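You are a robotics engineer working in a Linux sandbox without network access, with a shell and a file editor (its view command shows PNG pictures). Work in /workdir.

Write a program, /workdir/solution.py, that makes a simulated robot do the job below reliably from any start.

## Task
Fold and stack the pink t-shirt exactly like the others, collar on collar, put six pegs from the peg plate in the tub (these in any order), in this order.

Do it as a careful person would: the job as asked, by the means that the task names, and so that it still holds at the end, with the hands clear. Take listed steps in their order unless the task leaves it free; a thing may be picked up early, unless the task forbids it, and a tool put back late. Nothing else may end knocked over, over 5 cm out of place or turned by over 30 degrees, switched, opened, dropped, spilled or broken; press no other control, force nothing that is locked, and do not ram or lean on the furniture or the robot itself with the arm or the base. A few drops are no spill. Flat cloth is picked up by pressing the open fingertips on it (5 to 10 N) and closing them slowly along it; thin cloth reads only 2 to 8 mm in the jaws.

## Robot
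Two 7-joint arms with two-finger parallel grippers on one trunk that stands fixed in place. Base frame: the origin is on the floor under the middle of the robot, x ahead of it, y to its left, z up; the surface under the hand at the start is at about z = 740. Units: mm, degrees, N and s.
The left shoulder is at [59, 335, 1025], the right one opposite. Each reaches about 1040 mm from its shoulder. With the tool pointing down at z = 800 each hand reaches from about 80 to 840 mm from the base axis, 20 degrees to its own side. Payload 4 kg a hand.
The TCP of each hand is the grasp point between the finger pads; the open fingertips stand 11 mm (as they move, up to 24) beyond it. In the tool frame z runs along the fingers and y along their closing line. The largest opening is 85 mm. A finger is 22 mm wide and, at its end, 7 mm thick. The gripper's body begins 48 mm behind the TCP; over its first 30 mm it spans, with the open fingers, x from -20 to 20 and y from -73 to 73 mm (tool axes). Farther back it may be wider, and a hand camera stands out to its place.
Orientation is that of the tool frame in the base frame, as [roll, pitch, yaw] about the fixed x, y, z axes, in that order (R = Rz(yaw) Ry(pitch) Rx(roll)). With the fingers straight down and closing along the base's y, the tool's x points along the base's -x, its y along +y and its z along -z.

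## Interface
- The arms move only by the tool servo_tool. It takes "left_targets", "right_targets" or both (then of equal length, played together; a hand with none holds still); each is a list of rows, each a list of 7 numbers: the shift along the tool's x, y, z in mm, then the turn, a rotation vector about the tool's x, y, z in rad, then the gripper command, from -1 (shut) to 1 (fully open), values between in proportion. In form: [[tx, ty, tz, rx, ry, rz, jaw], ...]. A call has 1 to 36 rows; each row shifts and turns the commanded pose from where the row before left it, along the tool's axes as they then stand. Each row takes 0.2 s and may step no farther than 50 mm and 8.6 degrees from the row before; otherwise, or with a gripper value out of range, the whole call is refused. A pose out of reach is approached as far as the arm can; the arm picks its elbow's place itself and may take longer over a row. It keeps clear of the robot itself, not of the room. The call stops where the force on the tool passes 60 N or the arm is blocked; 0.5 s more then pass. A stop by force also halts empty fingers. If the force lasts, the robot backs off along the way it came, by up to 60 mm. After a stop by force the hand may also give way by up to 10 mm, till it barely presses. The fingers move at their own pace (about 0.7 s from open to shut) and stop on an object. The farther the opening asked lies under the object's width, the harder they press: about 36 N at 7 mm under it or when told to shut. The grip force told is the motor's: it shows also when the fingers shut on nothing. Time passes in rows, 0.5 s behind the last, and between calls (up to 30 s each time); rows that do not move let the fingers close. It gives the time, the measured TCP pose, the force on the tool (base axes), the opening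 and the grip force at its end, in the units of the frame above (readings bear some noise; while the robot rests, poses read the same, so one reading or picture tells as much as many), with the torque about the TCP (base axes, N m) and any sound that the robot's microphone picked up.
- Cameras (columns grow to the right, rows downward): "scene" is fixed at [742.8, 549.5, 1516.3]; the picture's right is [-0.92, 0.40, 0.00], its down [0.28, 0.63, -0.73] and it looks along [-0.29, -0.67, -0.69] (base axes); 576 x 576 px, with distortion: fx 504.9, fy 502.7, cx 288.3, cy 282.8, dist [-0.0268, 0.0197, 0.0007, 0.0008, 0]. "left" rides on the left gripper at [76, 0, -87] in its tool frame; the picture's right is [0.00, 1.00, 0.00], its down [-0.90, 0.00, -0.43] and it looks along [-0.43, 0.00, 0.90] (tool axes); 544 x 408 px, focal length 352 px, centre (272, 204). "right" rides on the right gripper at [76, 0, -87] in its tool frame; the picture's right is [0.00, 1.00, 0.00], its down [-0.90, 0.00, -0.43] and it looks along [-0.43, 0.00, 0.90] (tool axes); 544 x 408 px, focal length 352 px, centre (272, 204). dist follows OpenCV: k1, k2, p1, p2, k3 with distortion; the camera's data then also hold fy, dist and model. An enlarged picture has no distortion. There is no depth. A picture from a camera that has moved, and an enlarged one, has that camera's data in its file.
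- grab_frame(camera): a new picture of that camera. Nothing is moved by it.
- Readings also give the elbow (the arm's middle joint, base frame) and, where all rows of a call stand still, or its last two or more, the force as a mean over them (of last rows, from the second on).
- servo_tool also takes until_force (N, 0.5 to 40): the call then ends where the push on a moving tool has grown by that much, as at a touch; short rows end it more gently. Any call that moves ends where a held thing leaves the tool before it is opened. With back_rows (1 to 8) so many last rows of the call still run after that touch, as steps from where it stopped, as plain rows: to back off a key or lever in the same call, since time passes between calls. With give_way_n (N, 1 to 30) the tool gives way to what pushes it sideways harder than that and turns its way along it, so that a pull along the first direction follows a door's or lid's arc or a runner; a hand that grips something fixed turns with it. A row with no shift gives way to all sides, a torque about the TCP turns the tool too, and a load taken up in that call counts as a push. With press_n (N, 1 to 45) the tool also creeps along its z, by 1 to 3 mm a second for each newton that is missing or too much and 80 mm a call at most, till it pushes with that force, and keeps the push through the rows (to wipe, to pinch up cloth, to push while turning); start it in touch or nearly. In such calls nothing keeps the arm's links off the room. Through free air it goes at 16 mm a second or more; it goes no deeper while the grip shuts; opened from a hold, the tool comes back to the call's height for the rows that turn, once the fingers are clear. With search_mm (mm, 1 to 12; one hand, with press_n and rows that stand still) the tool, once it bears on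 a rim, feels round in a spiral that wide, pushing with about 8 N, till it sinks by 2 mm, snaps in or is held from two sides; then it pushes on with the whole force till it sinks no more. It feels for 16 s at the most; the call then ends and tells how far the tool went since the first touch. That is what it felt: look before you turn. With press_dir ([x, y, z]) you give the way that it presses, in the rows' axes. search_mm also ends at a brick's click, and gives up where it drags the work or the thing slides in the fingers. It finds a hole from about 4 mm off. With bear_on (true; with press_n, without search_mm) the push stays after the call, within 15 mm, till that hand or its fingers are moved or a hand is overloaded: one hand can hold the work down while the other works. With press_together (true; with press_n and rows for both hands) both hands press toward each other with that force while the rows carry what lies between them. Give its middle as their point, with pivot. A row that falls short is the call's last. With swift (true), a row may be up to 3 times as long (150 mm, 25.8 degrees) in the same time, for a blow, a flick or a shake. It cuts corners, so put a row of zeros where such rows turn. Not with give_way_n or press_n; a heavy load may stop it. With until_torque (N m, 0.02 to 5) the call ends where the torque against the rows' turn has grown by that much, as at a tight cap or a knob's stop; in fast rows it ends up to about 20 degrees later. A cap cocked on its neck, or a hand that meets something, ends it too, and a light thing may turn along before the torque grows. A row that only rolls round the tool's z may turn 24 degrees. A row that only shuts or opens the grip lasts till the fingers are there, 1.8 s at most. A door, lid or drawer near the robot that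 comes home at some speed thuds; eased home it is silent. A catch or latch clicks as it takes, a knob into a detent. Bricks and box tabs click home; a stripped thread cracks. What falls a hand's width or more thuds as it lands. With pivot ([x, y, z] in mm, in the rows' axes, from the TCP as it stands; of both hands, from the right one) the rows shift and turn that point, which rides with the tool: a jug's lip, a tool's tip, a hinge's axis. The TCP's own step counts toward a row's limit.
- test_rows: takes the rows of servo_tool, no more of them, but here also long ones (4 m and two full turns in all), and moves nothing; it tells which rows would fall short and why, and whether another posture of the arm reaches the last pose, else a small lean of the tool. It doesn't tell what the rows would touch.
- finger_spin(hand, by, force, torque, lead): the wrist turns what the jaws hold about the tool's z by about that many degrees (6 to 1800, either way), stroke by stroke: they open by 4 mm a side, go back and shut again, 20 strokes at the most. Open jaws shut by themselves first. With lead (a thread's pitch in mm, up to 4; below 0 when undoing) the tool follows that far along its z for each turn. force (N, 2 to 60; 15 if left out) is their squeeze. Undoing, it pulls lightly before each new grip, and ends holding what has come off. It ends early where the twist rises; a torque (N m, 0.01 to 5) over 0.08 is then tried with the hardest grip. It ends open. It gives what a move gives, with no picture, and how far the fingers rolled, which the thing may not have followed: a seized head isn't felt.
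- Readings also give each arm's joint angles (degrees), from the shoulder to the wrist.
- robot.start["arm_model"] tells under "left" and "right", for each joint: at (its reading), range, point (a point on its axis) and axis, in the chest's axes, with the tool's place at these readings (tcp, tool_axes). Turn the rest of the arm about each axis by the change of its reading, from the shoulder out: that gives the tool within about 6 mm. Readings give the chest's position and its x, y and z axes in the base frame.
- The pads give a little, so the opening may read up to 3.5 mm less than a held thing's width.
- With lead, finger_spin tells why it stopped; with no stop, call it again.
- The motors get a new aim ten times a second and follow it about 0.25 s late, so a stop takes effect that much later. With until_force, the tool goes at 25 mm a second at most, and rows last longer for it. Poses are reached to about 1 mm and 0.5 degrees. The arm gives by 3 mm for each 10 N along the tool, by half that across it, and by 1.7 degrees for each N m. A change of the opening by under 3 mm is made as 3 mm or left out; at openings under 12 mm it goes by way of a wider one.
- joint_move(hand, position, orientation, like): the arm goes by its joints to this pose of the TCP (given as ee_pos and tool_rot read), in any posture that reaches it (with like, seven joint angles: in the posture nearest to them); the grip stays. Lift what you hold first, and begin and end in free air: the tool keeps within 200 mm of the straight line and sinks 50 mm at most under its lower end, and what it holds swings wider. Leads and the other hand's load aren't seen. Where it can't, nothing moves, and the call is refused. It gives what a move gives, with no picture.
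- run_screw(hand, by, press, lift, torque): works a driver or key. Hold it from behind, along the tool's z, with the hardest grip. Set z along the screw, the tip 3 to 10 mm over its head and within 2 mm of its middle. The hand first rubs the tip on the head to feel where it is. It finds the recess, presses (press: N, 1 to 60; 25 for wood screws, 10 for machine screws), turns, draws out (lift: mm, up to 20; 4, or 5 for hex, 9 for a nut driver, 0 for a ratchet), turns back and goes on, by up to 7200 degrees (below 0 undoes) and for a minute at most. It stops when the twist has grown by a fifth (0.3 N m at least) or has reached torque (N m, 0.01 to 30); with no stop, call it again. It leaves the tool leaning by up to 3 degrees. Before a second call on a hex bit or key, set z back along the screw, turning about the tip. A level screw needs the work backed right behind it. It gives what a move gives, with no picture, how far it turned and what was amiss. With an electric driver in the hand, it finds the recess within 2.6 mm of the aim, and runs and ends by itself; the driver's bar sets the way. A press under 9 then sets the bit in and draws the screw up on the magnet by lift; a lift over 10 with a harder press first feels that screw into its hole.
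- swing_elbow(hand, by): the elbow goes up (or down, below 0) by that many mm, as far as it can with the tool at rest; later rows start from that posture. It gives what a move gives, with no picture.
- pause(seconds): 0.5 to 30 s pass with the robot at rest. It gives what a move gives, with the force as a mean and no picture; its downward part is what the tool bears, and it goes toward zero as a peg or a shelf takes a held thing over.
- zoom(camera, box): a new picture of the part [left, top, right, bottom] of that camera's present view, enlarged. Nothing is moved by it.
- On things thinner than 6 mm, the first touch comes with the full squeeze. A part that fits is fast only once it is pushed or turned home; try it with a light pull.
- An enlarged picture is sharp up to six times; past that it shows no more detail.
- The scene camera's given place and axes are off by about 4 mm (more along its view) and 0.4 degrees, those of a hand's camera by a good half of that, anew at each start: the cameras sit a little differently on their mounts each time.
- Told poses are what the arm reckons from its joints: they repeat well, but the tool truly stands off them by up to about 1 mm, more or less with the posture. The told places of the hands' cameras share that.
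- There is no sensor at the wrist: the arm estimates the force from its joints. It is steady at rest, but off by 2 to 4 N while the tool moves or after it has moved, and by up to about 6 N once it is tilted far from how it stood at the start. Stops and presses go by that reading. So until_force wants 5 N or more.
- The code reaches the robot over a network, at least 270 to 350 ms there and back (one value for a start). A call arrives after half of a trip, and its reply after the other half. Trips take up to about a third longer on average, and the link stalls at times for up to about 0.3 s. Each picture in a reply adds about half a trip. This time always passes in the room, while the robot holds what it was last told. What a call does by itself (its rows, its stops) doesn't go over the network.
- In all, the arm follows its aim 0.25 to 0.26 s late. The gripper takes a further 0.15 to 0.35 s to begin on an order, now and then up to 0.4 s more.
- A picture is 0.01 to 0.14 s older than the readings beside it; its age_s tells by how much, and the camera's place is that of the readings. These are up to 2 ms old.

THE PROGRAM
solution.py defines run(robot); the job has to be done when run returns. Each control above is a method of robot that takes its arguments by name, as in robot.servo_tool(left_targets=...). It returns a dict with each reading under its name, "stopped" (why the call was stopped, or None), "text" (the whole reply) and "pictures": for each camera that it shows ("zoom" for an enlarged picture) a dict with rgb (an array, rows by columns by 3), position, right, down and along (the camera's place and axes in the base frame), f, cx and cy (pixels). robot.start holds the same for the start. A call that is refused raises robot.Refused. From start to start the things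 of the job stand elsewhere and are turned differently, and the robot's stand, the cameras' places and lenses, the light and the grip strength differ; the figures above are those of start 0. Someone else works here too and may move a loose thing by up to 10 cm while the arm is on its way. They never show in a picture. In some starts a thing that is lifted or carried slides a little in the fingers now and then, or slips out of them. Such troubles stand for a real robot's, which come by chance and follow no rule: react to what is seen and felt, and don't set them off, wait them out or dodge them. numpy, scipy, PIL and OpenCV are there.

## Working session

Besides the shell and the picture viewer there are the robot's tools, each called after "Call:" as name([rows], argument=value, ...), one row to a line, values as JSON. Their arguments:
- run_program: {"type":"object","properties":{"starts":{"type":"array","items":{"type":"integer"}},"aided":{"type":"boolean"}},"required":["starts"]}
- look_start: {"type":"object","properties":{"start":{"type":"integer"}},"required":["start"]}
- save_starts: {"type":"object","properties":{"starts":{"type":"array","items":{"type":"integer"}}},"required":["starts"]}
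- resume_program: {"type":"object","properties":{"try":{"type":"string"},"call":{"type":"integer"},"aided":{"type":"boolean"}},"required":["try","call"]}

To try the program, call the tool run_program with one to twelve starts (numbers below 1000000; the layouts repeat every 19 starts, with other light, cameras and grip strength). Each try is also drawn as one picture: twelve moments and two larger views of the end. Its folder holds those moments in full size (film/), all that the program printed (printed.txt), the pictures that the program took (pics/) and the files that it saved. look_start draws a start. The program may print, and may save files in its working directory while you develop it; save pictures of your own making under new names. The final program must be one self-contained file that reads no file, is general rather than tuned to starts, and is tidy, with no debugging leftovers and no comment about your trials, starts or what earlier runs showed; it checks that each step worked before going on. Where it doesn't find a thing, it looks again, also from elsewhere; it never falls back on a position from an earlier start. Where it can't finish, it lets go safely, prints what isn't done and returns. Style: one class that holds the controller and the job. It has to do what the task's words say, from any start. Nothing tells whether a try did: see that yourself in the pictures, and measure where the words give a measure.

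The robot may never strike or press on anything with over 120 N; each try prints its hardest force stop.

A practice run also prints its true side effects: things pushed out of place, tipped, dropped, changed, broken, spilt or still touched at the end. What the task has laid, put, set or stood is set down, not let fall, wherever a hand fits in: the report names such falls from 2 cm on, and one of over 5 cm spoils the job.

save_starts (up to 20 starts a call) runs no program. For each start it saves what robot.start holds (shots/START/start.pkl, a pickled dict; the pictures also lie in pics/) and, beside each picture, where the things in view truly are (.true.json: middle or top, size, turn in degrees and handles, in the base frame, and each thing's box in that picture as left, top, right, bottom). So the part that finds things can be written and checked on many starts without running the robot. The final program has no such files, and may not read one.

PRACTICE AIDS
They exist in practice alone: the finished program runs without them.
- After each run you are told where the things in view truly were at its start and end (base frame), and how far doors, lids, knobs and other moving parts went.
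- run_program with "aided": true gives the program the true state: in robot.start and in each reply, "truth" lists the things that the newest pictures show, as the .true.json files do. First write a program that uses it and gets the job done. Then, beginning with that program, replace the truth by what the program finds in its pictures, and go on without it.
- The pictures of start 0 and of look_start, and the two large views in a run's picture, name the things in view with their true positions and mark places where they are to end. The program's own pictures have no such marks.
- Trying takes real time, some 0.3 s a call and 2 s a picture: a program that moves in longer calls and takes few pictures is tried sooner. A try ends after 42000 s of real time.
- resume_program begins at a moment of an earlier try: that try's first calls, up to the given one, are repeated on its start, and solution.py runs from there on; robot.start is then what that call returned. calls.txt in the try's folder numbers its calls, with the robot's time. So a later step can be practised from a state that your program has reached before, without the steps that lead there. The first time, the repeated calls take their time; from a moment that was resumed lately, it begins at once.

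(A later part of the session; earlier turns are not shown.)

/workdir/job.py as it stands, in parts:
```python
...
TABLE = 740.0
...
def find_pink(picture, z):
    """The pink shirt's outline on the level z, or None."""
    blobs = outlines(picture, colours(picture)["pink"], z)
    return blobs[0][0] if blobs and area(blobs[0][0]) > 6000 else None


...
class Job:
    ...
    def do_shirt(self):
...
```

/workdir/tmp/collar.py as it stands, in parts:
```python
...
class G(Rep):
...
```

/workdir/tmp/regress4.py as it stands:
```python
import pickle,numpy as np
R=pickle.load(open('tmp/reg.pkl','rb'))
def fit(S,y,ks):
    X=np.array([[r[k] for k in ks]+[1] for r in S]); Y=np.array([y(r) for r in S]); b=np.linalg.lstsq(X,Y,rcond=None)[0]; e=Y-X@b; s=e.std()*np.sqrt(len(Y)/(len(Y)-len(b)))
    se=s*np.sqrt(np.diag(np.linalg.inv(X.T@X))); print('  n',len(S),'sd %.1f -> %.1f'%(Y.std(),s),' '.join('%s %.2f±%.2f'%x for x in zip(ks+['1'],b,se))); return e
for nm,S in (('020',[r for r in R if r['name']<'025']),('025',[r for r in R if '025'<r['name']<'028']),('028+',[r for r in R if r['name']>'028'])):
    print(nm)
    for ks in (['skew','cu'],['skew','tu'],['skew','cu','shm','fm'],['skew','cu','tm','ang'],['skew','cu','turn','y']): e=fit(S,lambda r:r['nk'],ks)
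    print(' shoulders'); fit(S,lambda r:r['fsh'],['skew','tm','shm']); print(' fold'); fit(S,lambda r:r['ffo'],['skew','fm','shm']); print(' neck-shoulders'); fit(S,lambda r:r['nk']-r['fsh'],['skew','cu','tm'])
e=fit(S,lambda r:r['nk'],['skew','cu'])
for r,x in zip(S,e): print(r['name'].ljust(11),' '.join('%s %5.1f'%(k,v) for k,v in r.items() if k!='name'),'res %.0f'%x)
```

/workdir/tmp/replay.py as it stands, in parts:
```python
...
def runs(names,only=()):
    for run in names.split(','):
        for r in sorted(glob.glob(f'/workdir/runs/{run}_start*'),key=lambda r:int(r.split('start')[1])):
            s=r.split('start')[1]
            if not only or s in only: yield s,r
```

View /workdir/tmp/v.png

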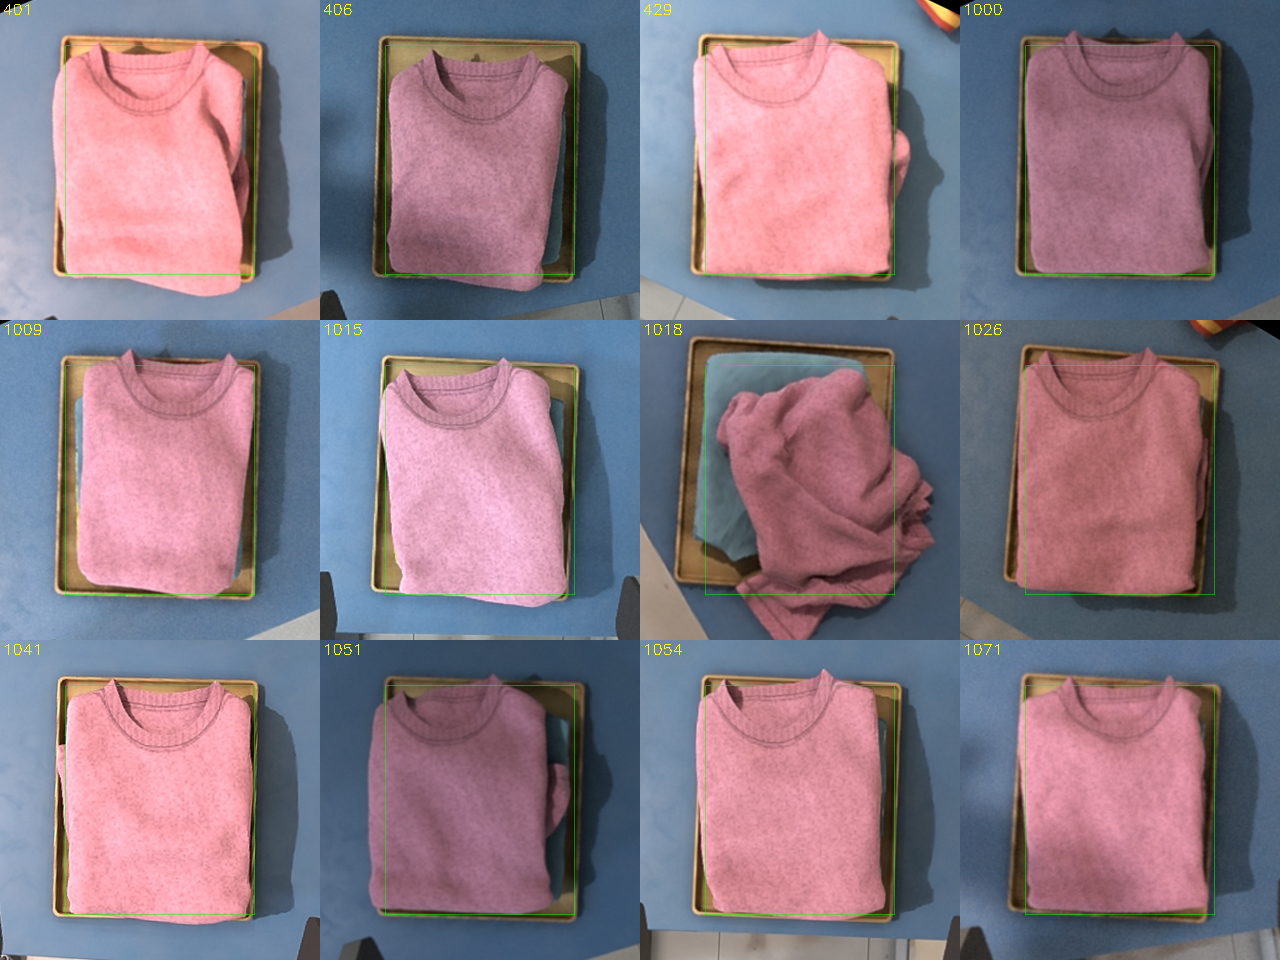

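```bash
cd /workdir && N=230 python3 tmp/seq.py 047 429 1015 1026 1051 1054 1018; python3 tmp/regress4.py | tail -45
```

```text
  n 39 sd 6.5 -> 5.2 skew -1.42±0.43 tm 0.91±0.29 shm -0.36±0.63 1 -2.88±0.95
 fold
  n 39 sd 5.2 -> 4.1 skew -0.51±0.34 fm 0.93±0.21 shm -0.78±0.42 1 -1.38±0.74
 neck-shoulders
  n 39 sd 8.8 -> 5.2 skew -1.56±0.43 cu 0.76±0.10 tm -0.87±0.32 1 -0.19±1.05
  n 39 sd 13.8 -> 8.5 skew -2.91±0.70 cu 0.87±0.13 1 -3.32±1.53
028_307     nk   3.0 fsh  -1.0 ffo   6.8 skew   1.6 fm   0.0 shm   0.6 tm   0.1 cu   7.4 tu  -8.8 ang   2.4 ca  -1.1 turn   2.0 y -495.5 res 5
028_309     nk   2.0 fsh  -2.0 ffo  -3.9 skew   0.1 fm  -0.0 shm   1.2 tm   4.2 cu   6.9 tu  10.5 ang  -6.6 ca   0.3 turn  30.3 y -376.3 res -0
028_310     nk   6.0 fsh  -1.1 ffo  -1.5 skew  -0.8 fm  -0.1 shm   1.7 tm   0.5 cu   1.7 tu  -3.3 ang   3.2 ca  -4.1 turn  -1.4 y -524.5 res 6
028_311     nk   6.0 fsh  -4.8 ffo  -4.6 skew   1.6 fm   0.0 shm  -0.1 tm   0.5 cu  11.1 tu   6.4 ang   0.2 ca   1.8 turn  23.7 y -398.3 res 4
028_313     nk   8.0 fsh  -2.2 ffo   4.9 skew   3.2 fm  -0.0 shm  -2.0 tm  -3.4 cu   7.2 tu   4.0 ang   0.2 ca   0.5 turn   1.0 y -521.1 res 14
028_315     nk -12.0 fsh  -6.6 ffo  -1.4 skew   1.0 fm   0.0 shm   0.9 tm   0.8 cu  -2.3 tu   3.4 ang   0.6 ca   0.9 turn   4.4 y -606.9 res -4
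028_316     nk  -4.0 fsh  -4.4 ffo  -2.5 skew  -1.7 fm  -1.7 shm   0.0 tm  -0.1 cu   4.7 tu  -3.3 ang   1.2 ca  -0.2 turn   2.1 y -538.3 res -10
028_321     nk  -3.0 fsh  -5.5 ffo  -3.6 skew   0.7 fm  -0.0 shm  -3.1 tm  -5.3 cu -10.0 tu -10.0 ang   2.6 ca   0.5 turn  15.1 y -538.8 res 11
028_322     nk -11.0 fsh -12.6 ffo  -7.1 skew   1.5 fm  -1.2 shm  -0.0 tm  -0.6 cu  11.3 tu   5.4 ang   2.2 ca   0.8 turn  -4.2 y -556.3 res -13
028_329     nk  -1.0 fsh  -0.3 ffo  -5.5 skew   1.7 fm   0.0 shm   3.0 tm   3.4 cu   1.0 tu   5.9 ang  -2.4 ca   0.6 turn   5.7 y -487.5 res 6
028_334     nk   2.0 fsh   4.7 ffo   4.2 skew  -0.9 fm   0.0 shm   1.0 tm  -0.8 cu  -5.8 tu  -9.4 ang   0.2 ca   0.7 turn   0.1 y -571.4 res 8
038_1717    nk -18.0 fsh -14.2 ffo  -2.9 skew   4.3 fm   0.1 shm  -2.6 tm  -1.9 cu   7.1 tu   8.9 ang  -4.2 ca   3.1 turn  21.5 y -408.3 res -8
038_4768    nk   1.0 fsh  -8.0 ffo  -3.4 skew  -0.6 fm  -1.2 shm  -0.0 tm   0.1 cu  14.0 tu   3.1 ang   1.2 ca  -0.3 turn  -7.6 y -538.0 res -10
038_14774   nk   1.0 fsh  -3.5 ffo   2.4 skew   1.9 fm   0.0 shm  -0.5 tm  -1.4 cu   4.0 tu   6.7 ang  -1.6 ca   0.6 turn   2.8 y -535.1 res 6
038_19016   nk  -6.0 fsh   1.1 ffo   0.4 skew  -0.8 fm  -0.1 shm   0.9 tm  -0.7 cu  -2.1 tu -11.2 ang   4.1 ca  -2.9 turn   8.5 y -460.3 res -3
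038_58904   nk  -7.0 fsh  -5.0 ffo  -4.8 skew   4.6 fm  -0.2 shm   0.0 tm  -2.0 cu   3.0 tu  -1.9 ang  -1.8 ca   4.0 turn  19.1 y -422.4 res 7
038_97851   nk  -5.0 fsh  -5.9 ffo  -3.3 skew   1.4 fm   0.0 shm  -1.5 tm  -1.8 cu   5.5 tu   2.4 ang   1.2 ca   0.8 turn   5.8 y -598.1 res -2
038_228022  nk   1.0 fsh  -3.1 ffo  -6.1 skew   0.9 fm  -1.8 shm   0.0 tm   1.9 cu   1.2 tu  -2.1 ang   0.8 ca  -0.1 turn   0.5 y -512.2 res 6
038_380225  nk   1.0 fsh  -6.7 ffo  -0.1 skew   0.2 fm  -0.0 shm   0.3 tm  -0.1 cu  15.5 tu   1.8 ang   0.5 ca   0.1 turn  12.2 y -465.8 res -9
038_503513  nk   9.0 fsh  -3.0 ffo   5.4 skew  -1.8 fm   0.3 shm   0.7 tm   1.5 cu  14.2 tu   1.8 ang   1.1 ca   1.0 turn   2.7 y -525.9 res -5
038_633337  nk   4.0 fsh  -2.8 ffo   6.2 skew   0.7 fm  -0.0 shm  -4.4 tm  -3.6 cu  15.1 tu  15.1 ang  -5.5 ca   3.5 turn  -2.8 y -209.7 res -4
040_893006  nk  39.0 fsh  14.5 ffo  -3.3 skew  -5.8 fm   0.3 shm   0.0 tm   0.0 cu   9.0 tu   8.9 ang  -3.2 ca   1.8 turn   2.5 y -487.5 res 18
041_406     nk -22.0 fsh -16.2 ffo   1.4 skew   0.2 fm   0.8 shm  -5.5 tm  -8.9 cu -16.6 tu -18.1 ang   7.7 ca  -6.6 turn  15.1 y -384.2 res -4
041_407     nk -22.0 fsh  -8.7 ffo  -4.3 skew  -0.6 fm   0.0 shm   0.6 tm  -0.1 cu  -9.2 tu -11.1 ang   0.6 ca  -0.9 turn  13.0 y -381.8 res -12
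041_408     nk  -0.0 fsh  -2.3 ffo   0.0 skew   0.2 fm  -1.8 shm  -0.0 tm  -0.0 cu   5.3 tu   3.4 ang   0.5 ca  -0.2 turn   0.1 y -510.3 res -1
041_411     nk  -2.0 fsh  -7.2 ffo  -2.0 skew   0.6 fm  -0.0 shm   0.4 tm  -2.6 cu   3.0 tu   7.4 ang  -1.9 ca   0.5 turn   0.6 y -546.4 res 1
041_412     nk   3.0 fsh  -0.1 ffo   4.1 skew   0.7 fm  -0.0 shm  -1.7 tm  -2.7 cu   8.4 tu   2.8 ang  -2.2 ca   3.0 turn   3.2 y -527.8 res 1
041_414     nk  -4.0 fsh  -7.8 ffo  -4.2 skew   0.4 fm   0.8 shm  -0.0 tm  -1.9 cu   2.8 tu   1.4 ang  -3.4 ca   2.2 turn  15.4 y -411.2 res -2
047_401     nk -14.0 fsh -12.0 ffo  -7.5 skew   2.0 fm  -7.5 shm   0.0 tm   0.2 cu  -2.8 tu  -1.5 ang   0.0 ca  -0.5 turn  10.7 y -568.3 res -3
047_406     nk  -0.0 fsh  -2.4 ffo -13.3 skew   5.5 fm  -5.4 shm   0.0 tm   0.0 cu   7.2 tu   8.7 ang  -1.7 ca   1.2 turn  24.8 y -388.5 res 13
047_429     nk -27.0 fsh  -8.7 ffo  -3.2 skew   0.8 fm   0.0 shm   1.5 tm   1.8 cu  -7.1 tu   7.7 ang  -7.8 ca   1.4 turn   5.8 y -523.5 res -15
047_1000    nk   2.0 fsh  -3.5 ffo  -0.6 skew   0.2 fm   0.0 shm   0.0 tm   0.1 cu   8.1 tu   0.7 ang   2.6 ca   0.6 turn  -1.3 y -553.6 res -1
047_1009    nk  17.0 fsh   9.0 ffo  -1.6 skew   0.1 fm  -2.0 shm   0.0 tm  -0.2 cu  10.2 tu   5.6 ang  -1.5 ca   2.9 turn   5.8 y -537.9 res 12
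047_1015    nk -27.0 fsh -13.4 ffo  -0.4 skew   3.9 fm   2.8 shm  -1.9 tm  -5.0 cu  -4.1 tu   4.0 ang  -0.1 ca   0.3 turn  12.7 y -395.6 res -9
047_1026    nk -25.0 fsh -10.3 ffo -14.4 skew   0.3 fm  -0.0 shm   0.2 tm  -2.7 cu -17.1 tu -20.2 ang   5.0 ca  -2.8 turn  -6.4 y -546.5 res -6
047_1041    nk   3.0 fsh  -5.7 ffo  -1.1 skew   2.0 fm  -0.0 shm  -0.1 tm  -0.6 cu   1.0 tu  -1.0 ang  -0.1 ca  -0.4 turn  10.1 y -454.7 res 11
047_1051    nk -36.0 fsh -20.9 ffo -18.9 skew   1.3 fm -18.2 shm   0.0 tm -16.6 cu -40.5 tu -35.6 ang   6.5 ca  -3.0 turn   7.5 y -548.2 res 6
047_1054    nk -27.0 fsh -12.4 ffo  -6.6 skew   3.3 fm   0.1 shm   1.1 tm   1.7 cu  -4.9 tu  -7.8 ang   1.2 ca  -0.5 turn   9.3 y -507.0 res -10
047_1071    nk  -2.0 fsh  -8.7 ffo  -2.2 skew   1.2 fm   0.1 shm   0.1 tm  -3.1 cu  10.5 tu   4.7 ang   1.9 ca   0.5 turn  17.8 y -405.5 res -4
```

View /workdir/tmp/v.png

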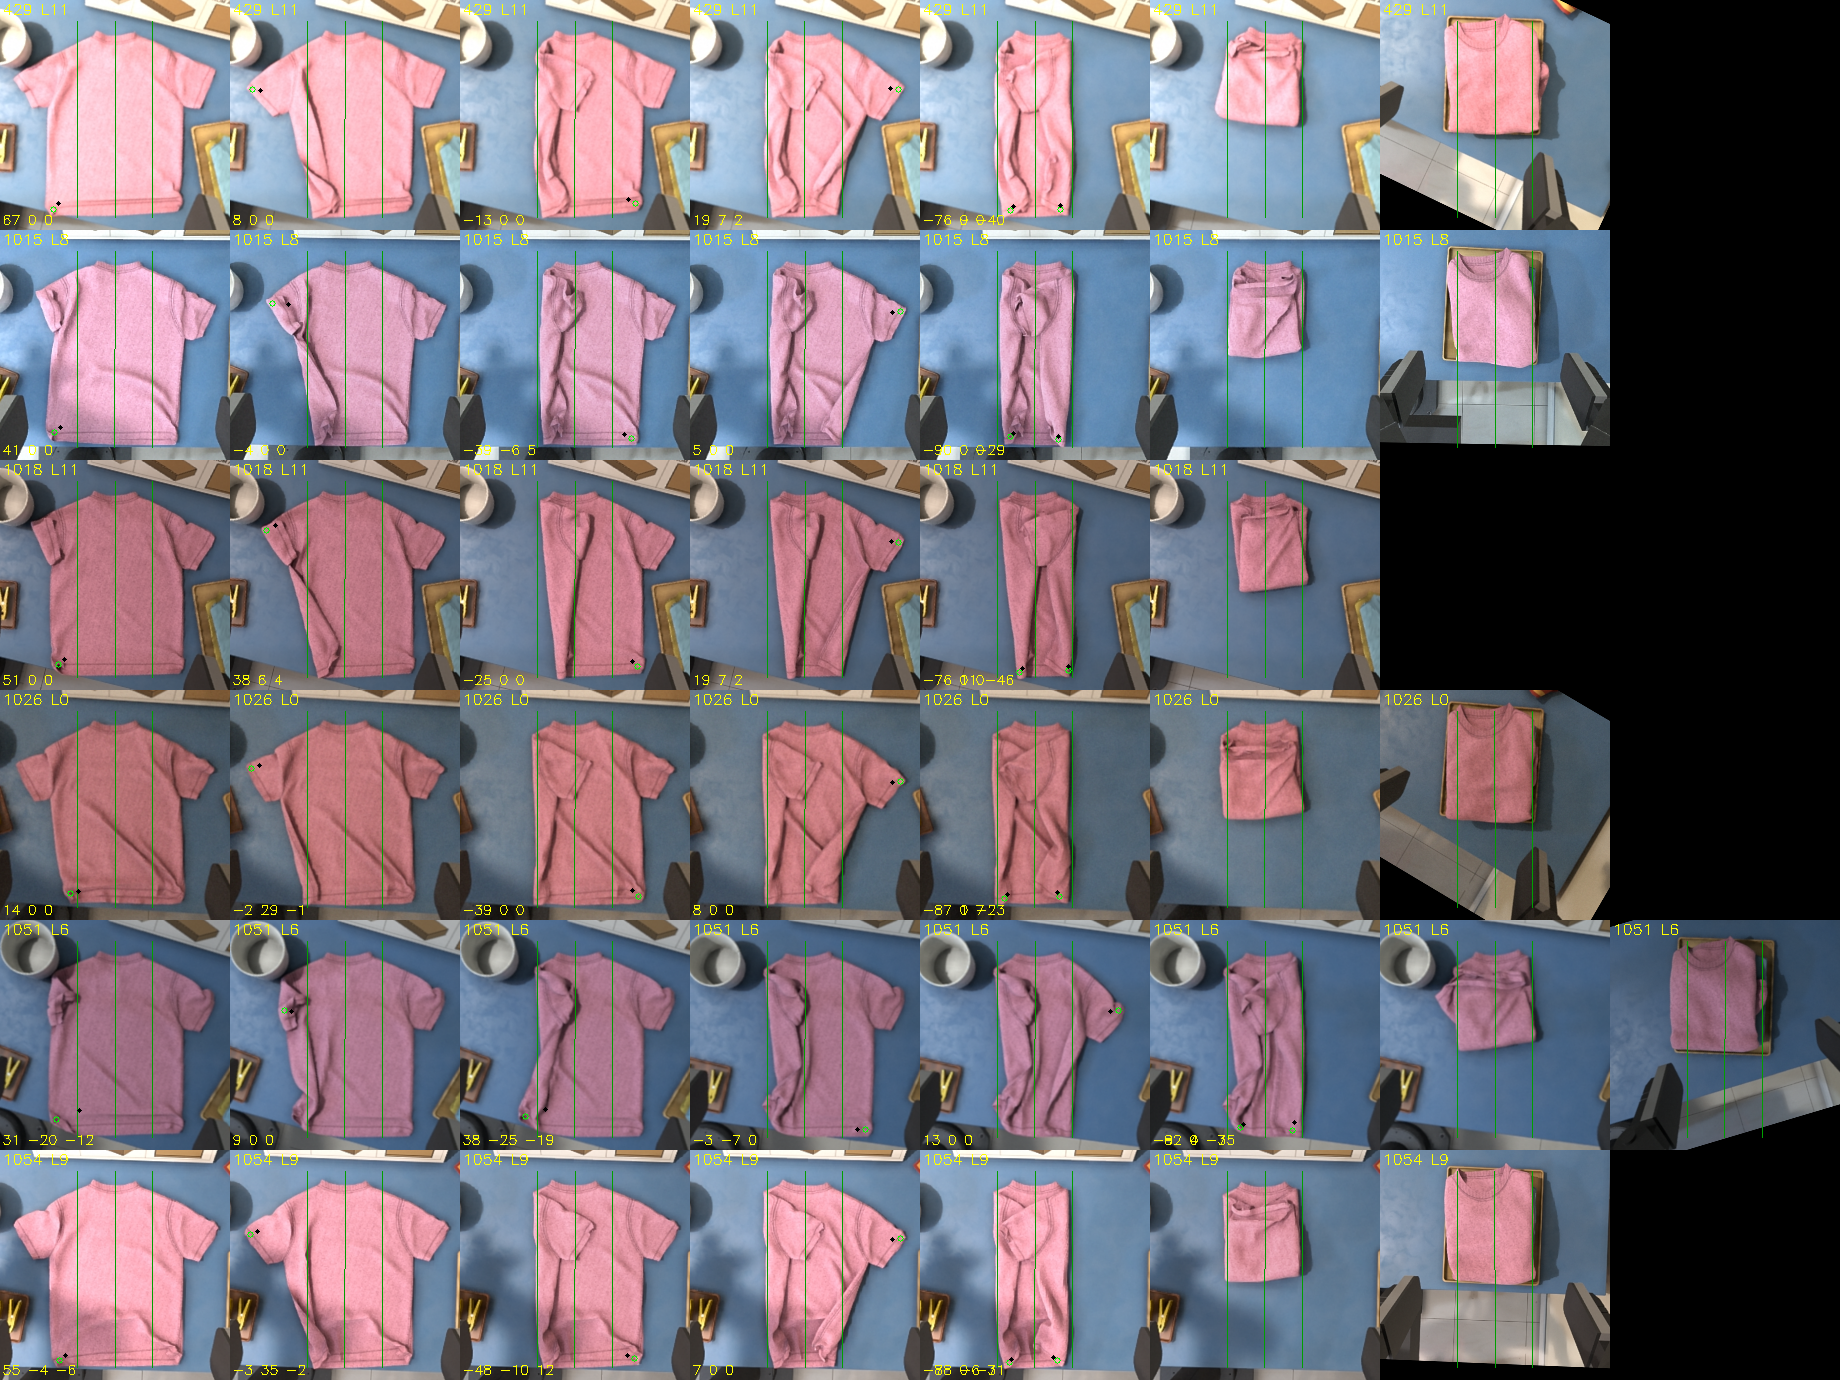

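```bash
cd /workdir && cat tmp/flat.py; ls runs | sed 's/_start.*//' | uniq -c | tail -30; ls runs/041_start407 | head -50; grep -n '^>' runs/041_start407/log.txt | head -70
```

```text
# ortho views of the flatten stages with the pinch places
import sys; sys.path.insert(0,'/workdir'); sys.path.insert(0,'/workdir/tmp')
from replay import *
import os
N=int(os.environ.get('N',300))
def ortho(p,frame,n=N,half=330,cv=200):
    g=np.stack(np.meshgrid(np.linspace(half,-half,n),np.linspace(cv-half,cv+half,n)),-1)
    pts=place(frame,g)
    return np.dstack([sample(p,p['rgb'][...,c],pts,TABLE+6) for c in (2,1,0)]).astype(np.uint8).copy()
def px(frame,xy,n=N,half=330,cv=200):
    u,v=local(frame,xy[:2]); return int((half-u)/(2*half)*n),int((v-cv+half)/(2*half)*n)
class F(Rep):
    def __init__(s,r): Rep.__init__(s,r); s.st=[]
    def view_patch(s,o=85):
        s.pic=Rep.view_patch(s,o); return s.pic
    def see_shirt(s):
        Rep.see_shirt(s); s.st.append([s.pic,s.ring,[]])
    def pinch(s,grips,**k):
        Rep.pinch(s,grips,**k); s.st[-1][2]+=[(g[0],s.tip(h)) for h,g in grips.items()]
if __name__=='__main__':
    tiles=[]; data={}
    for st,r in runs(sys.argv[1],sys.argv[3:]):
        j=F(r)
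        try: j.survey(); j.flatten()
        except (Stop,Mishap) as e: pass
        data[st]=(j.plan,j.st)
        print(st,int(st)%19,j.plan.round(),[np.round(l[2:],1).tolist() for l in j.L if l[0]=='fit'])
        for k in map(int,sys.argv[2].split(',')):
            p,ring,pin=j.st[min(k,len(j.st)-1)]
            im=ortho(p,j.plan)
            for a,b in pin:
                cv2.circle(im,px(j.plan,a),3,(0,255,0),1); cv2.circle(im,px(j.plan,b),2,(0,0,0),-1)
            cv2.putText(im,f'{st} L{int(st)%19} s{k}',(2,14),0,.5,(0,255,255),1); tiles.append(im)
    pickle.dump(data,open(f'tmp/flat_{sys.argv[1]}.pkl','wb'))
    per=int(os.environ.get('PER',6))
    while len(tiles)%per: tiles.append(tiles[0]*0)
    cv2.imwrite('tmp/v.png',np.vstack([np.hstack(tiles[i:i+per]) for i in range(0,len(tiles),per)]))
     12 013
      3 014
      8 015
     12 016
     12 017
      1 018
     12 019
     12 020
      1 021
      1 022
      1 023
      1 024
     12 025
      1 026
      1 027
     12 028
      1 029
      1 030
     12 031
      1 032
      1 033
      1 034
     12 035
     10 036
      1 037
     12 038
     12 039
      1 040
     12 041
     12 047
calls.txt
film
film.png
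log.txt
p00_survey.pkl
p01_survey.pkl
p02_survey.pkl
p03_survey.pkl
p04_survey.pkl
p05_draw_out_heap.pkl
p06_see_shirt.pkl
p07_lay_anew.pkl
p08_lay_anew.pkl
p09_dev.pkl
p10_lay_anew.pkl
p11_lay_anew.pkl
p12_dev.pkl
p13_fold.pkl
p14_fold.pkl
p15_fold.pkl
p16_fold.pkl
p17_stack.pkl
p18_stack.pkl
p19_stack.pkl
p20_stack.pkl
p21_stack.pkl
p22_stack.pkl
p23_see_shirt.pkl
p24_lay_anew.pkl
p25_lay_anew.pkl
p26_lay_anew.pkl
p27_lay_anew.pkl
p28_lay_anew.pkl
p29_lay_anew.pkl
p30_lay_anew.pkl
p31_lay_anew.pkl
p32_lay_anew.pkl
p33_lay_anew.pkl
p34_dev.pkl
p35_lay_anew.pkl
p36_lay_anew.pkl
p37_dev.pkl
p38_lay_anew.pkl
p39_lay_anew.pkl
p40_dev.pkl
p41_fold.pkl
p42_fold.pkl
p43_fold.pkl
p44_fold.pkl
p45_stack.pkl
1:> K {}
29:> touch {l[35 0.00 0.00] r[-22 0.00 -0.00]} 11
35:> spread 388 [0.00 -6 2] [-2 6 -2]
41:> fit [-504 -49 -174] 14 8 20 hem 308 6
42:> touch {l[-45 0.00 -0.00] r[45 0.00 0.00]} 24
48:> spread 284 [0.70 0.70 -0.10] [1.20 1.40 -0.60]
54:> fit [-13 20 0.12] 7 8 17 hem 457 79
56:> touch {l[-4 48 -4] r[14 0.00 0.00]} 55
62:> spread 400 [0.40 1.10 1.40] [-0.30 2 -1.00]
69:> fit [-553 -21 -174] 37 34 134 hem 309 12
70:> touch {l[-45 0.00 -0.00] r[45 0.00 0.00]} 23
76:> spread 284 [0.10 -0.40 1.20] [-0.40 3 -1.10]
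83:> fit [-19 1.37 1.25] 4 3 2 hem 389 64
85:> touch {r[40 0.00 0.00]} 8
89:> hem tip [148 430] -50 held 121 409
96:> track [-2 1.09 0.29]
97:> edges [174 234 200 123 91]
98:> touch {r[-4 30 -2]} 19
102:> sleeve tip [234 133] held 203 130 line 88
109:> track [0.02 0.02 -0.03]
110:> edges [88 84 80 78 75]
111:> touch {r[-46 -6 6]} 9
115:> hem tip [-144 430] 44 held -117 409
122:> track [-1.41 -3 -1.03]
123:> edges [175 237 201 119 92]
124:> touch {r[6 0.00 0.00]} 21
128:> sleeve tip [-237 132] held -186 140 line 92
135:> track [0.00 0.00 0.00]
136:> edges [90 89 84 85 84]
137:> touch {l[-90 0.26 -30] r[-90 0.00 -0.00]} 28
141:> half left 55 422 78 0
142:> half right -51 412 85 0
151:> packet [613 -176 182] [177 228] in frame [-94 0.35] [88 227]
152:> tray plans [10 11 17]
153:> tray [455 -530 -2] [444 -456 -2] [444 -456 -170] [444 -420 -170] grip right [-78 90 0 -12]
169:> packet [613 -176 183] [179 228] in frame [-94 0.72] [87 227]
170:> touch {l[-87 1.06 -24] r[-87 0.00 -0.00]} 26
174:> transfer [[65 96] [-65 95]] turn 10
176:> INJECT left
196:> tray moved [-0.24 -0.14 -0.05]
197:> tray [439 -412 -170] [444 -456 -170] [444 -456 -2] [455 -530 -2] grip right [-78 90 0 -12]
211:> tray moved [2 9 -0.82]
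216:> fit [-304 57 -170] 151 162 95 hem 125 12
217:> untangle [[1 0.20] [1 0.20]] [206 66]
218:> touch {l[4 8 0.51] r[-14 0.00 -0.00]} 10
224:> spread 322 [0.20 -6 2] [-1.20 6 -1.40]
230:> fit [-152 48 21] 77 90 13 hem 10 1.36
231:> untangle [[0.20 -1] [1 0.55]] [410 68]
232:> touch {l[-96 -0.80 -8] r[-30 0.00 -0.00]} 12
238:> spread 400 [-1.20 -0.80 3] [0.10 2 -0.90]
244:> fit [-337 -214 -110] 34 25 2 hem 342 42
245:> untangle [[1 0.20] [1 0.20]] [442 92]
246:> touch {l[31 0.00 0.00] r[-12 0.00 -0.00]} 20
252:> spread 400 [-2 0.50 1.40] [0.60 2 -1.00]
258:> fit [-96 -166 -55] 61 61 73 hem 324 28
259:> untangle [[0.20 -1] [1 0.55]] [384 39]
260:> touch {l[-61 0.00 -0.00] r[-21 0.00 -0.00]} 4
266:> spread 383 [-0.40 -5 2] [-0.10 5 -0.80]
273:> fit [-87 171 63] 42 35 19 hem 318 37
274:> untangle [[0.20 -1] [1 0.55]] [393 47]
275:> touch {l[-51 0.00 -0.00] r[-30 0.00 -0.00]} 5
281:> spread 400 [-1.00 1.00 2] [-0.80 0.70 -0.20]
287:> fit [-138 36 11] 81 94 11 hem 144 26
288:> untangle [[1 0.55] [0.20 -1]] [345 65]
289:> touch {l[-128 -0.00 -0.00] r[90 -0.00 0.00]} 16
295:> spread 370 [-0.60 -4 2] [-0.40 6 -1.20]
301:> fit [-107 -168 -62] 29 26 5 hem 295 22
302:> touch {l[-45 0.00 -0.00] r[45 0.00 0.00]} 29
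308:> spread 284 [-0.20 1.00 2] [0.80 2 -0.40]
315:> fit [-355 -233 -100] 32 21 20 hem 322 44
```

```bash
cd /workdir && cat tmp/replay.py && cat > tmp/folds.py <<'EOF'
# dataset of the fold steps of all runs that still have pictures
import sys; sys.path.insert(0,'/workdir'); sys.path.insert(0,'/workdir/tmp')
from collar import *
Pp=lambda d:{k:(np.array(v) if isinstance(v,list) else v) for k,v in d['pic'].items()}
class H(G):
    def __init__(s,r): G.__init__(s,r); s.seq=[]; s.on=False
    def fold(s): s.on=True; s.seq=[['flat',s.lastpic,s.frame.copy()]]; s.l0=len(s.L); G.fold(s)
    def track(s,still): G.track(s,still); s.seq.append([sys._getframe(2).f_code.co_name,s.lastpic,s.frame.copy()])
    def see_packet(s):
        r=G.see_packet(s)
        if s.on: s.seq.append(['packet',s.lastpic,s.frame.copy()]); s.on=False
        return r
out=[]
for run in ('025','028','038','039','041','047'):
    for st,r in runs(run):
        if os.path.exists(r+'/log.txt'):
            D=[pickle.load(open(f,'rb')) for f in sorted(glob.glob(r+'/p*.pkl'))]
            L=[l[2:] for l in open(r+'/log.txt') if l.startswith('> ')]
            pk=[i for i,d in enumerate(D) if 'see_packet' in d['stage']]
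            if not pk: continue
            k=pk[0]; i=k-1
            while any(x in D[i]['stage'] for x in('see_pile',)): i-=1
            j=i
            while 'track' in D[j]['stage']: j-=1
            if i-j<4: continue
            seq=[['flat',Pp(D[j]),D[j+1]['frame']]]
            for m in range(j+1,i+1): seq.append([[x for x in D[m]['stage'] if x in('fold_hem_corner','fold_sleeve')][0],Pp(D[m]),D[m+1]['frame']])
            seq.append(['packet',Pp(D[k]),D[k]['frame']])
            n=[i for i,l in enumerate(L) if l.startswith('packet')][0]; m=max(i for i,l in enumerate(L[:n]) if l.startswith('fit'))
            log=[[l.split()[0]]+[float(x) for x in re.findall(r'-?\d+\.?\d*',l)] for l in L[m:n]]
        else:
            j=H(r); j.old=run<'040'
            try: j.do_shirt()
            except (Stop,Mishap): pass
            if not j.seq or j.seq[-1][0]!='packet': continue
            seq=j.seq; log=[]
            for l in j.L[j.l0:]:
                if l[0]=='packet': break
                f=[]
                for x in l[1:]:
                    if isinstance(x,dict): x=list(x.values())
                    if not isinstance(x,str): f+=list(np.ravel(x))
                log.append([l[0].split()[0]]+f)
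        for q in seq: q.append(find_pink(q[1],TABLE+6))
        out.append(dict(name=run+'_'+st,seq=seq,log=log)); print(out[-1]['name'],[q[0][:6] for q in seq],flush=True)
pickle.dump(out,open('tmp/folds.pkl','wb'))
EOF
timeout 550 python3 tmp/folds.py
```

```text
# offline replay of a run's recorded pictures through job.py (moves are only book-kept)
import sys,glob,os,pickle; sys.path.insert(0,'/workdir')
import numpy as np
from vis import loadpic
import job as J
from job import *
class Stop(Exception): pass
class R:
    Refused=KeyError
    def __init__(s,r):
        s.start=pickle.load(open('/workdir/shots/0/start.pkl','rb'))
        s.fs=[f for f in sorted(glob.glob(r+'/pics/*.json')) if 'scene' not in f and '/000_' not in f and 'true' not in f]; s.k=0
    def grab_frame(s,camera):
        if s.k>=len(s.fs): raise Stop
        p=loadpic(s.fs[s.k][:-5]); s.k+=1
        return {'pictures':{camera:{k:(np.array(v) if isinstance(v,list) else v) for k,v in p.items()}}}
class Rep(Job):
    def __init__(s,r):
        s.L=[]; Job.__init__(s,R(r)); s.now=dict(s.now)
        for h in HANDS: s.now[h+'_opening']=4.; s.now[h+'_contact_force']=[0,0,0]
    def log(s,*a): s.L.append(a)
    def move(s,routes,step=48.,resumes=8,**o):
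        s.last=routes
        for h,r in routes.items():
            g=r[-1] if isinstance(r,list) else r; s.aim[h]=np.array(g[0] if isinstance(g,tuple) else g)
        return True
    def swing(s,h,p): s.aim[h][:6]=p[:6]
    def straighten(s,h): pass
def runs(names,only=()):
    for run in names.split(','):
        for r in sorted(glob.glob(f'/workdir/runs/{run}_start*'),key=lambda r:int(r.split('start')[1])):
            s=r.split('start')[1]
            if not only or s in only: yield s,r
025_266 ['flat', 'fold_h', 'fold_s', 'fold_h', 'fold_s', 'packet']
025_268 ['flat', 'fold_h', 'fold_s', 'fold_h', 'fold_s', 'packet']
025_272 ['flat', 'fold_h', 'fold_s', 'fold_h', 'fold_s', 'packet']
025_276 ['flat', 'fold_h', 'fold_s', 'fold_h', 'fold_s', 'packet']
025_277 ['flat', 'fold_h', 'fold_s', 'fold_h', 'fold_s', 'packet']
025_281 ['flat', 'fold_h', 'fold_s', 'fold_h', 'fold_s', 'packet']
025_289 ['flat', 'fold_h', 'fold_s', 'fold_h', 'fold_s', 'packet']
025_291 ['flat', 'fold_h', 'fold_s', 'fold_h', 'fold_s', 'packet']
025_293 ['flat', 'fold_h', 'fold_s', 'fold_h', 'fold_s', 'packet']
025_296 ['flat', 'fold_h', 'fold_s', 'fold_h', 'fold_s', 'packet']
025_297 ['flat', 'fold_h', 'fold_s', 'fold_h', 'fold_s', 'packet']
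025_302 ['flat', 'fold_h', 'fold_s', 'fold_h', 'fold_s', 'packet']
028_307 ['flat', 'fold_h', 'fold_s', 'fold_h', 'fold_s', 'packet']
028_309 ['flat', 'fold_h', 'fold_s', 'fold_h', 'fold_s', 'packet']
028_310 ['flat', 'fold_h', 'fold_s', 'fold_h', 'fold_s', 'packet']
028_311 ['flat', 'fold_h', 'fold_s', 'fold_h', 'fold_s', 'packet']
028_313 ['flat', 'fold_h', 'fold_s', 'fold_h', 'fold_s', 'packet']
028_315 ['flat', 'fold_h', 'fold_s', 'fold_h', 'fold_s', 'packet']
028_316 ['flat', 'fold_h', 'fold_s', 'fold_h', 'fold_s', 'packet']
028_321 ['flat', 'fold_h', 'fold_s', 'fold_h', 'fold_s', 'packet']
028_322 ['flat', 'fold_h', 'fold_s', 'fold_h', 'fold_s', 'packet']
028_329 ['flat', 'fold_h', 'fold_s', 'fold_h', 'fold_s', 'packet']
028_334 ['flat', 'fold_h', 'fold_s', 'fold_h', 'fold_s', 'packet']
038_1717 ['flat', 'fold_h', 'fold_s', 'fold_h', 'fold_s', 'packet']
038_4768 ['flat', 'fold_h', 'fold_s', 'fold_h', 'fold_s', 'packet']
038_14774 ['flat', 'fold_h', 'fold_s', 'fold_h', 'fold_s', 'packet']
038_19016 ['flat', 'fold_h', 'fold_s', 'fold_h', 'fold_s', 'packet']
038_58904 ['flat', 'fold_h', 'fold_s', 'fold_h', 'fold_s', 'packet']
038_97851 ['flat', 'fold_h', 'fold_s', 'fold_h', 'fold_s', 'packet']
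038_228022 ['flat', 'fold_h', 'fold_s', 'fold_h', 'fold_s', 'packet']
038_380225 ['flat', 'fold_h', 'fold_s', 'fold_h', 'fold_s', 'packet']
038_503513 ['flat', 'fold_h', 'fold_s', 'fold_h', 'fold_s', 'packet']
038_633337 ['flat', 'fold_h', 'fold_s', 'fold_h', 'fold_s', 'packet']
041_406 ['flat', 'fold_h', 'fold_s', 'fold_h', 'fold_s', 'packet']
041_407 ['flat', 'fold_h', 'fold_s', 'fold_h', 'fold_s', 'packet']
041_408 ['flat', 'fold_h', 'fold_s', 'fold_h', 'fold_s', 'packet']
041_411 ['flat', 'fold_h', 'fold_s', 'fold_h', 'fold_s', 'packet']
041_412 ['flat', 'fold_h', 'fold_s', 'fold_h', 'fold_s', 'packet']
041_414 ['flat', 'fold_h', 'fold_s', 'fold_h', 'fold_s', 'packet']
047_401 ['flat', 'fold_h', 'fold_s', 'fold_h', 'fold_s', 'packet']
047_406 ['flat', 'fold_h', 'fold_s', 'fold_h', 'fold_s', 'packet']
047_429 ['flat', 'fold_h', 'fold_s', 'fold_h', 'fold_s', 'packet']
047_1000 ['flat', 'fold_h', 'fold_s', 'fold_h', 'fold_s', 'packet']
047_1009 ['flat', 'fold_h', 'fold_s', 'fold_h', 'fold_s', 'packet']
047_1015 ['flat', 'fold_h', 'fold_s', 'fold_h', 'fold_s', 'packet']
047_1018 ['flat', 'fold_h', 'fold_s', 'fold_h', 'fold_s', 'packet']
047_1026 ['flat', 'fold_h', 'fold_s', 'fold_h', 'fold_s', 'packet']
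047_1041 ['flat', 'fold_h', 'fold_s', 'fold_h', 'fold_s', 'packet']
047_1051 ['flat', 'fold_h', 'fold_s', 'fold_h', 'fold_h', 'fold_s', 'packet']
047_1054 ['flat', 'fold_h', 'fold_s', 'fold_h', 'fold_s', 'packet']
047_1071 ['flat', 'fold_h', 'fold_s', 'fold_h', 'fold_s', 'packet']
```

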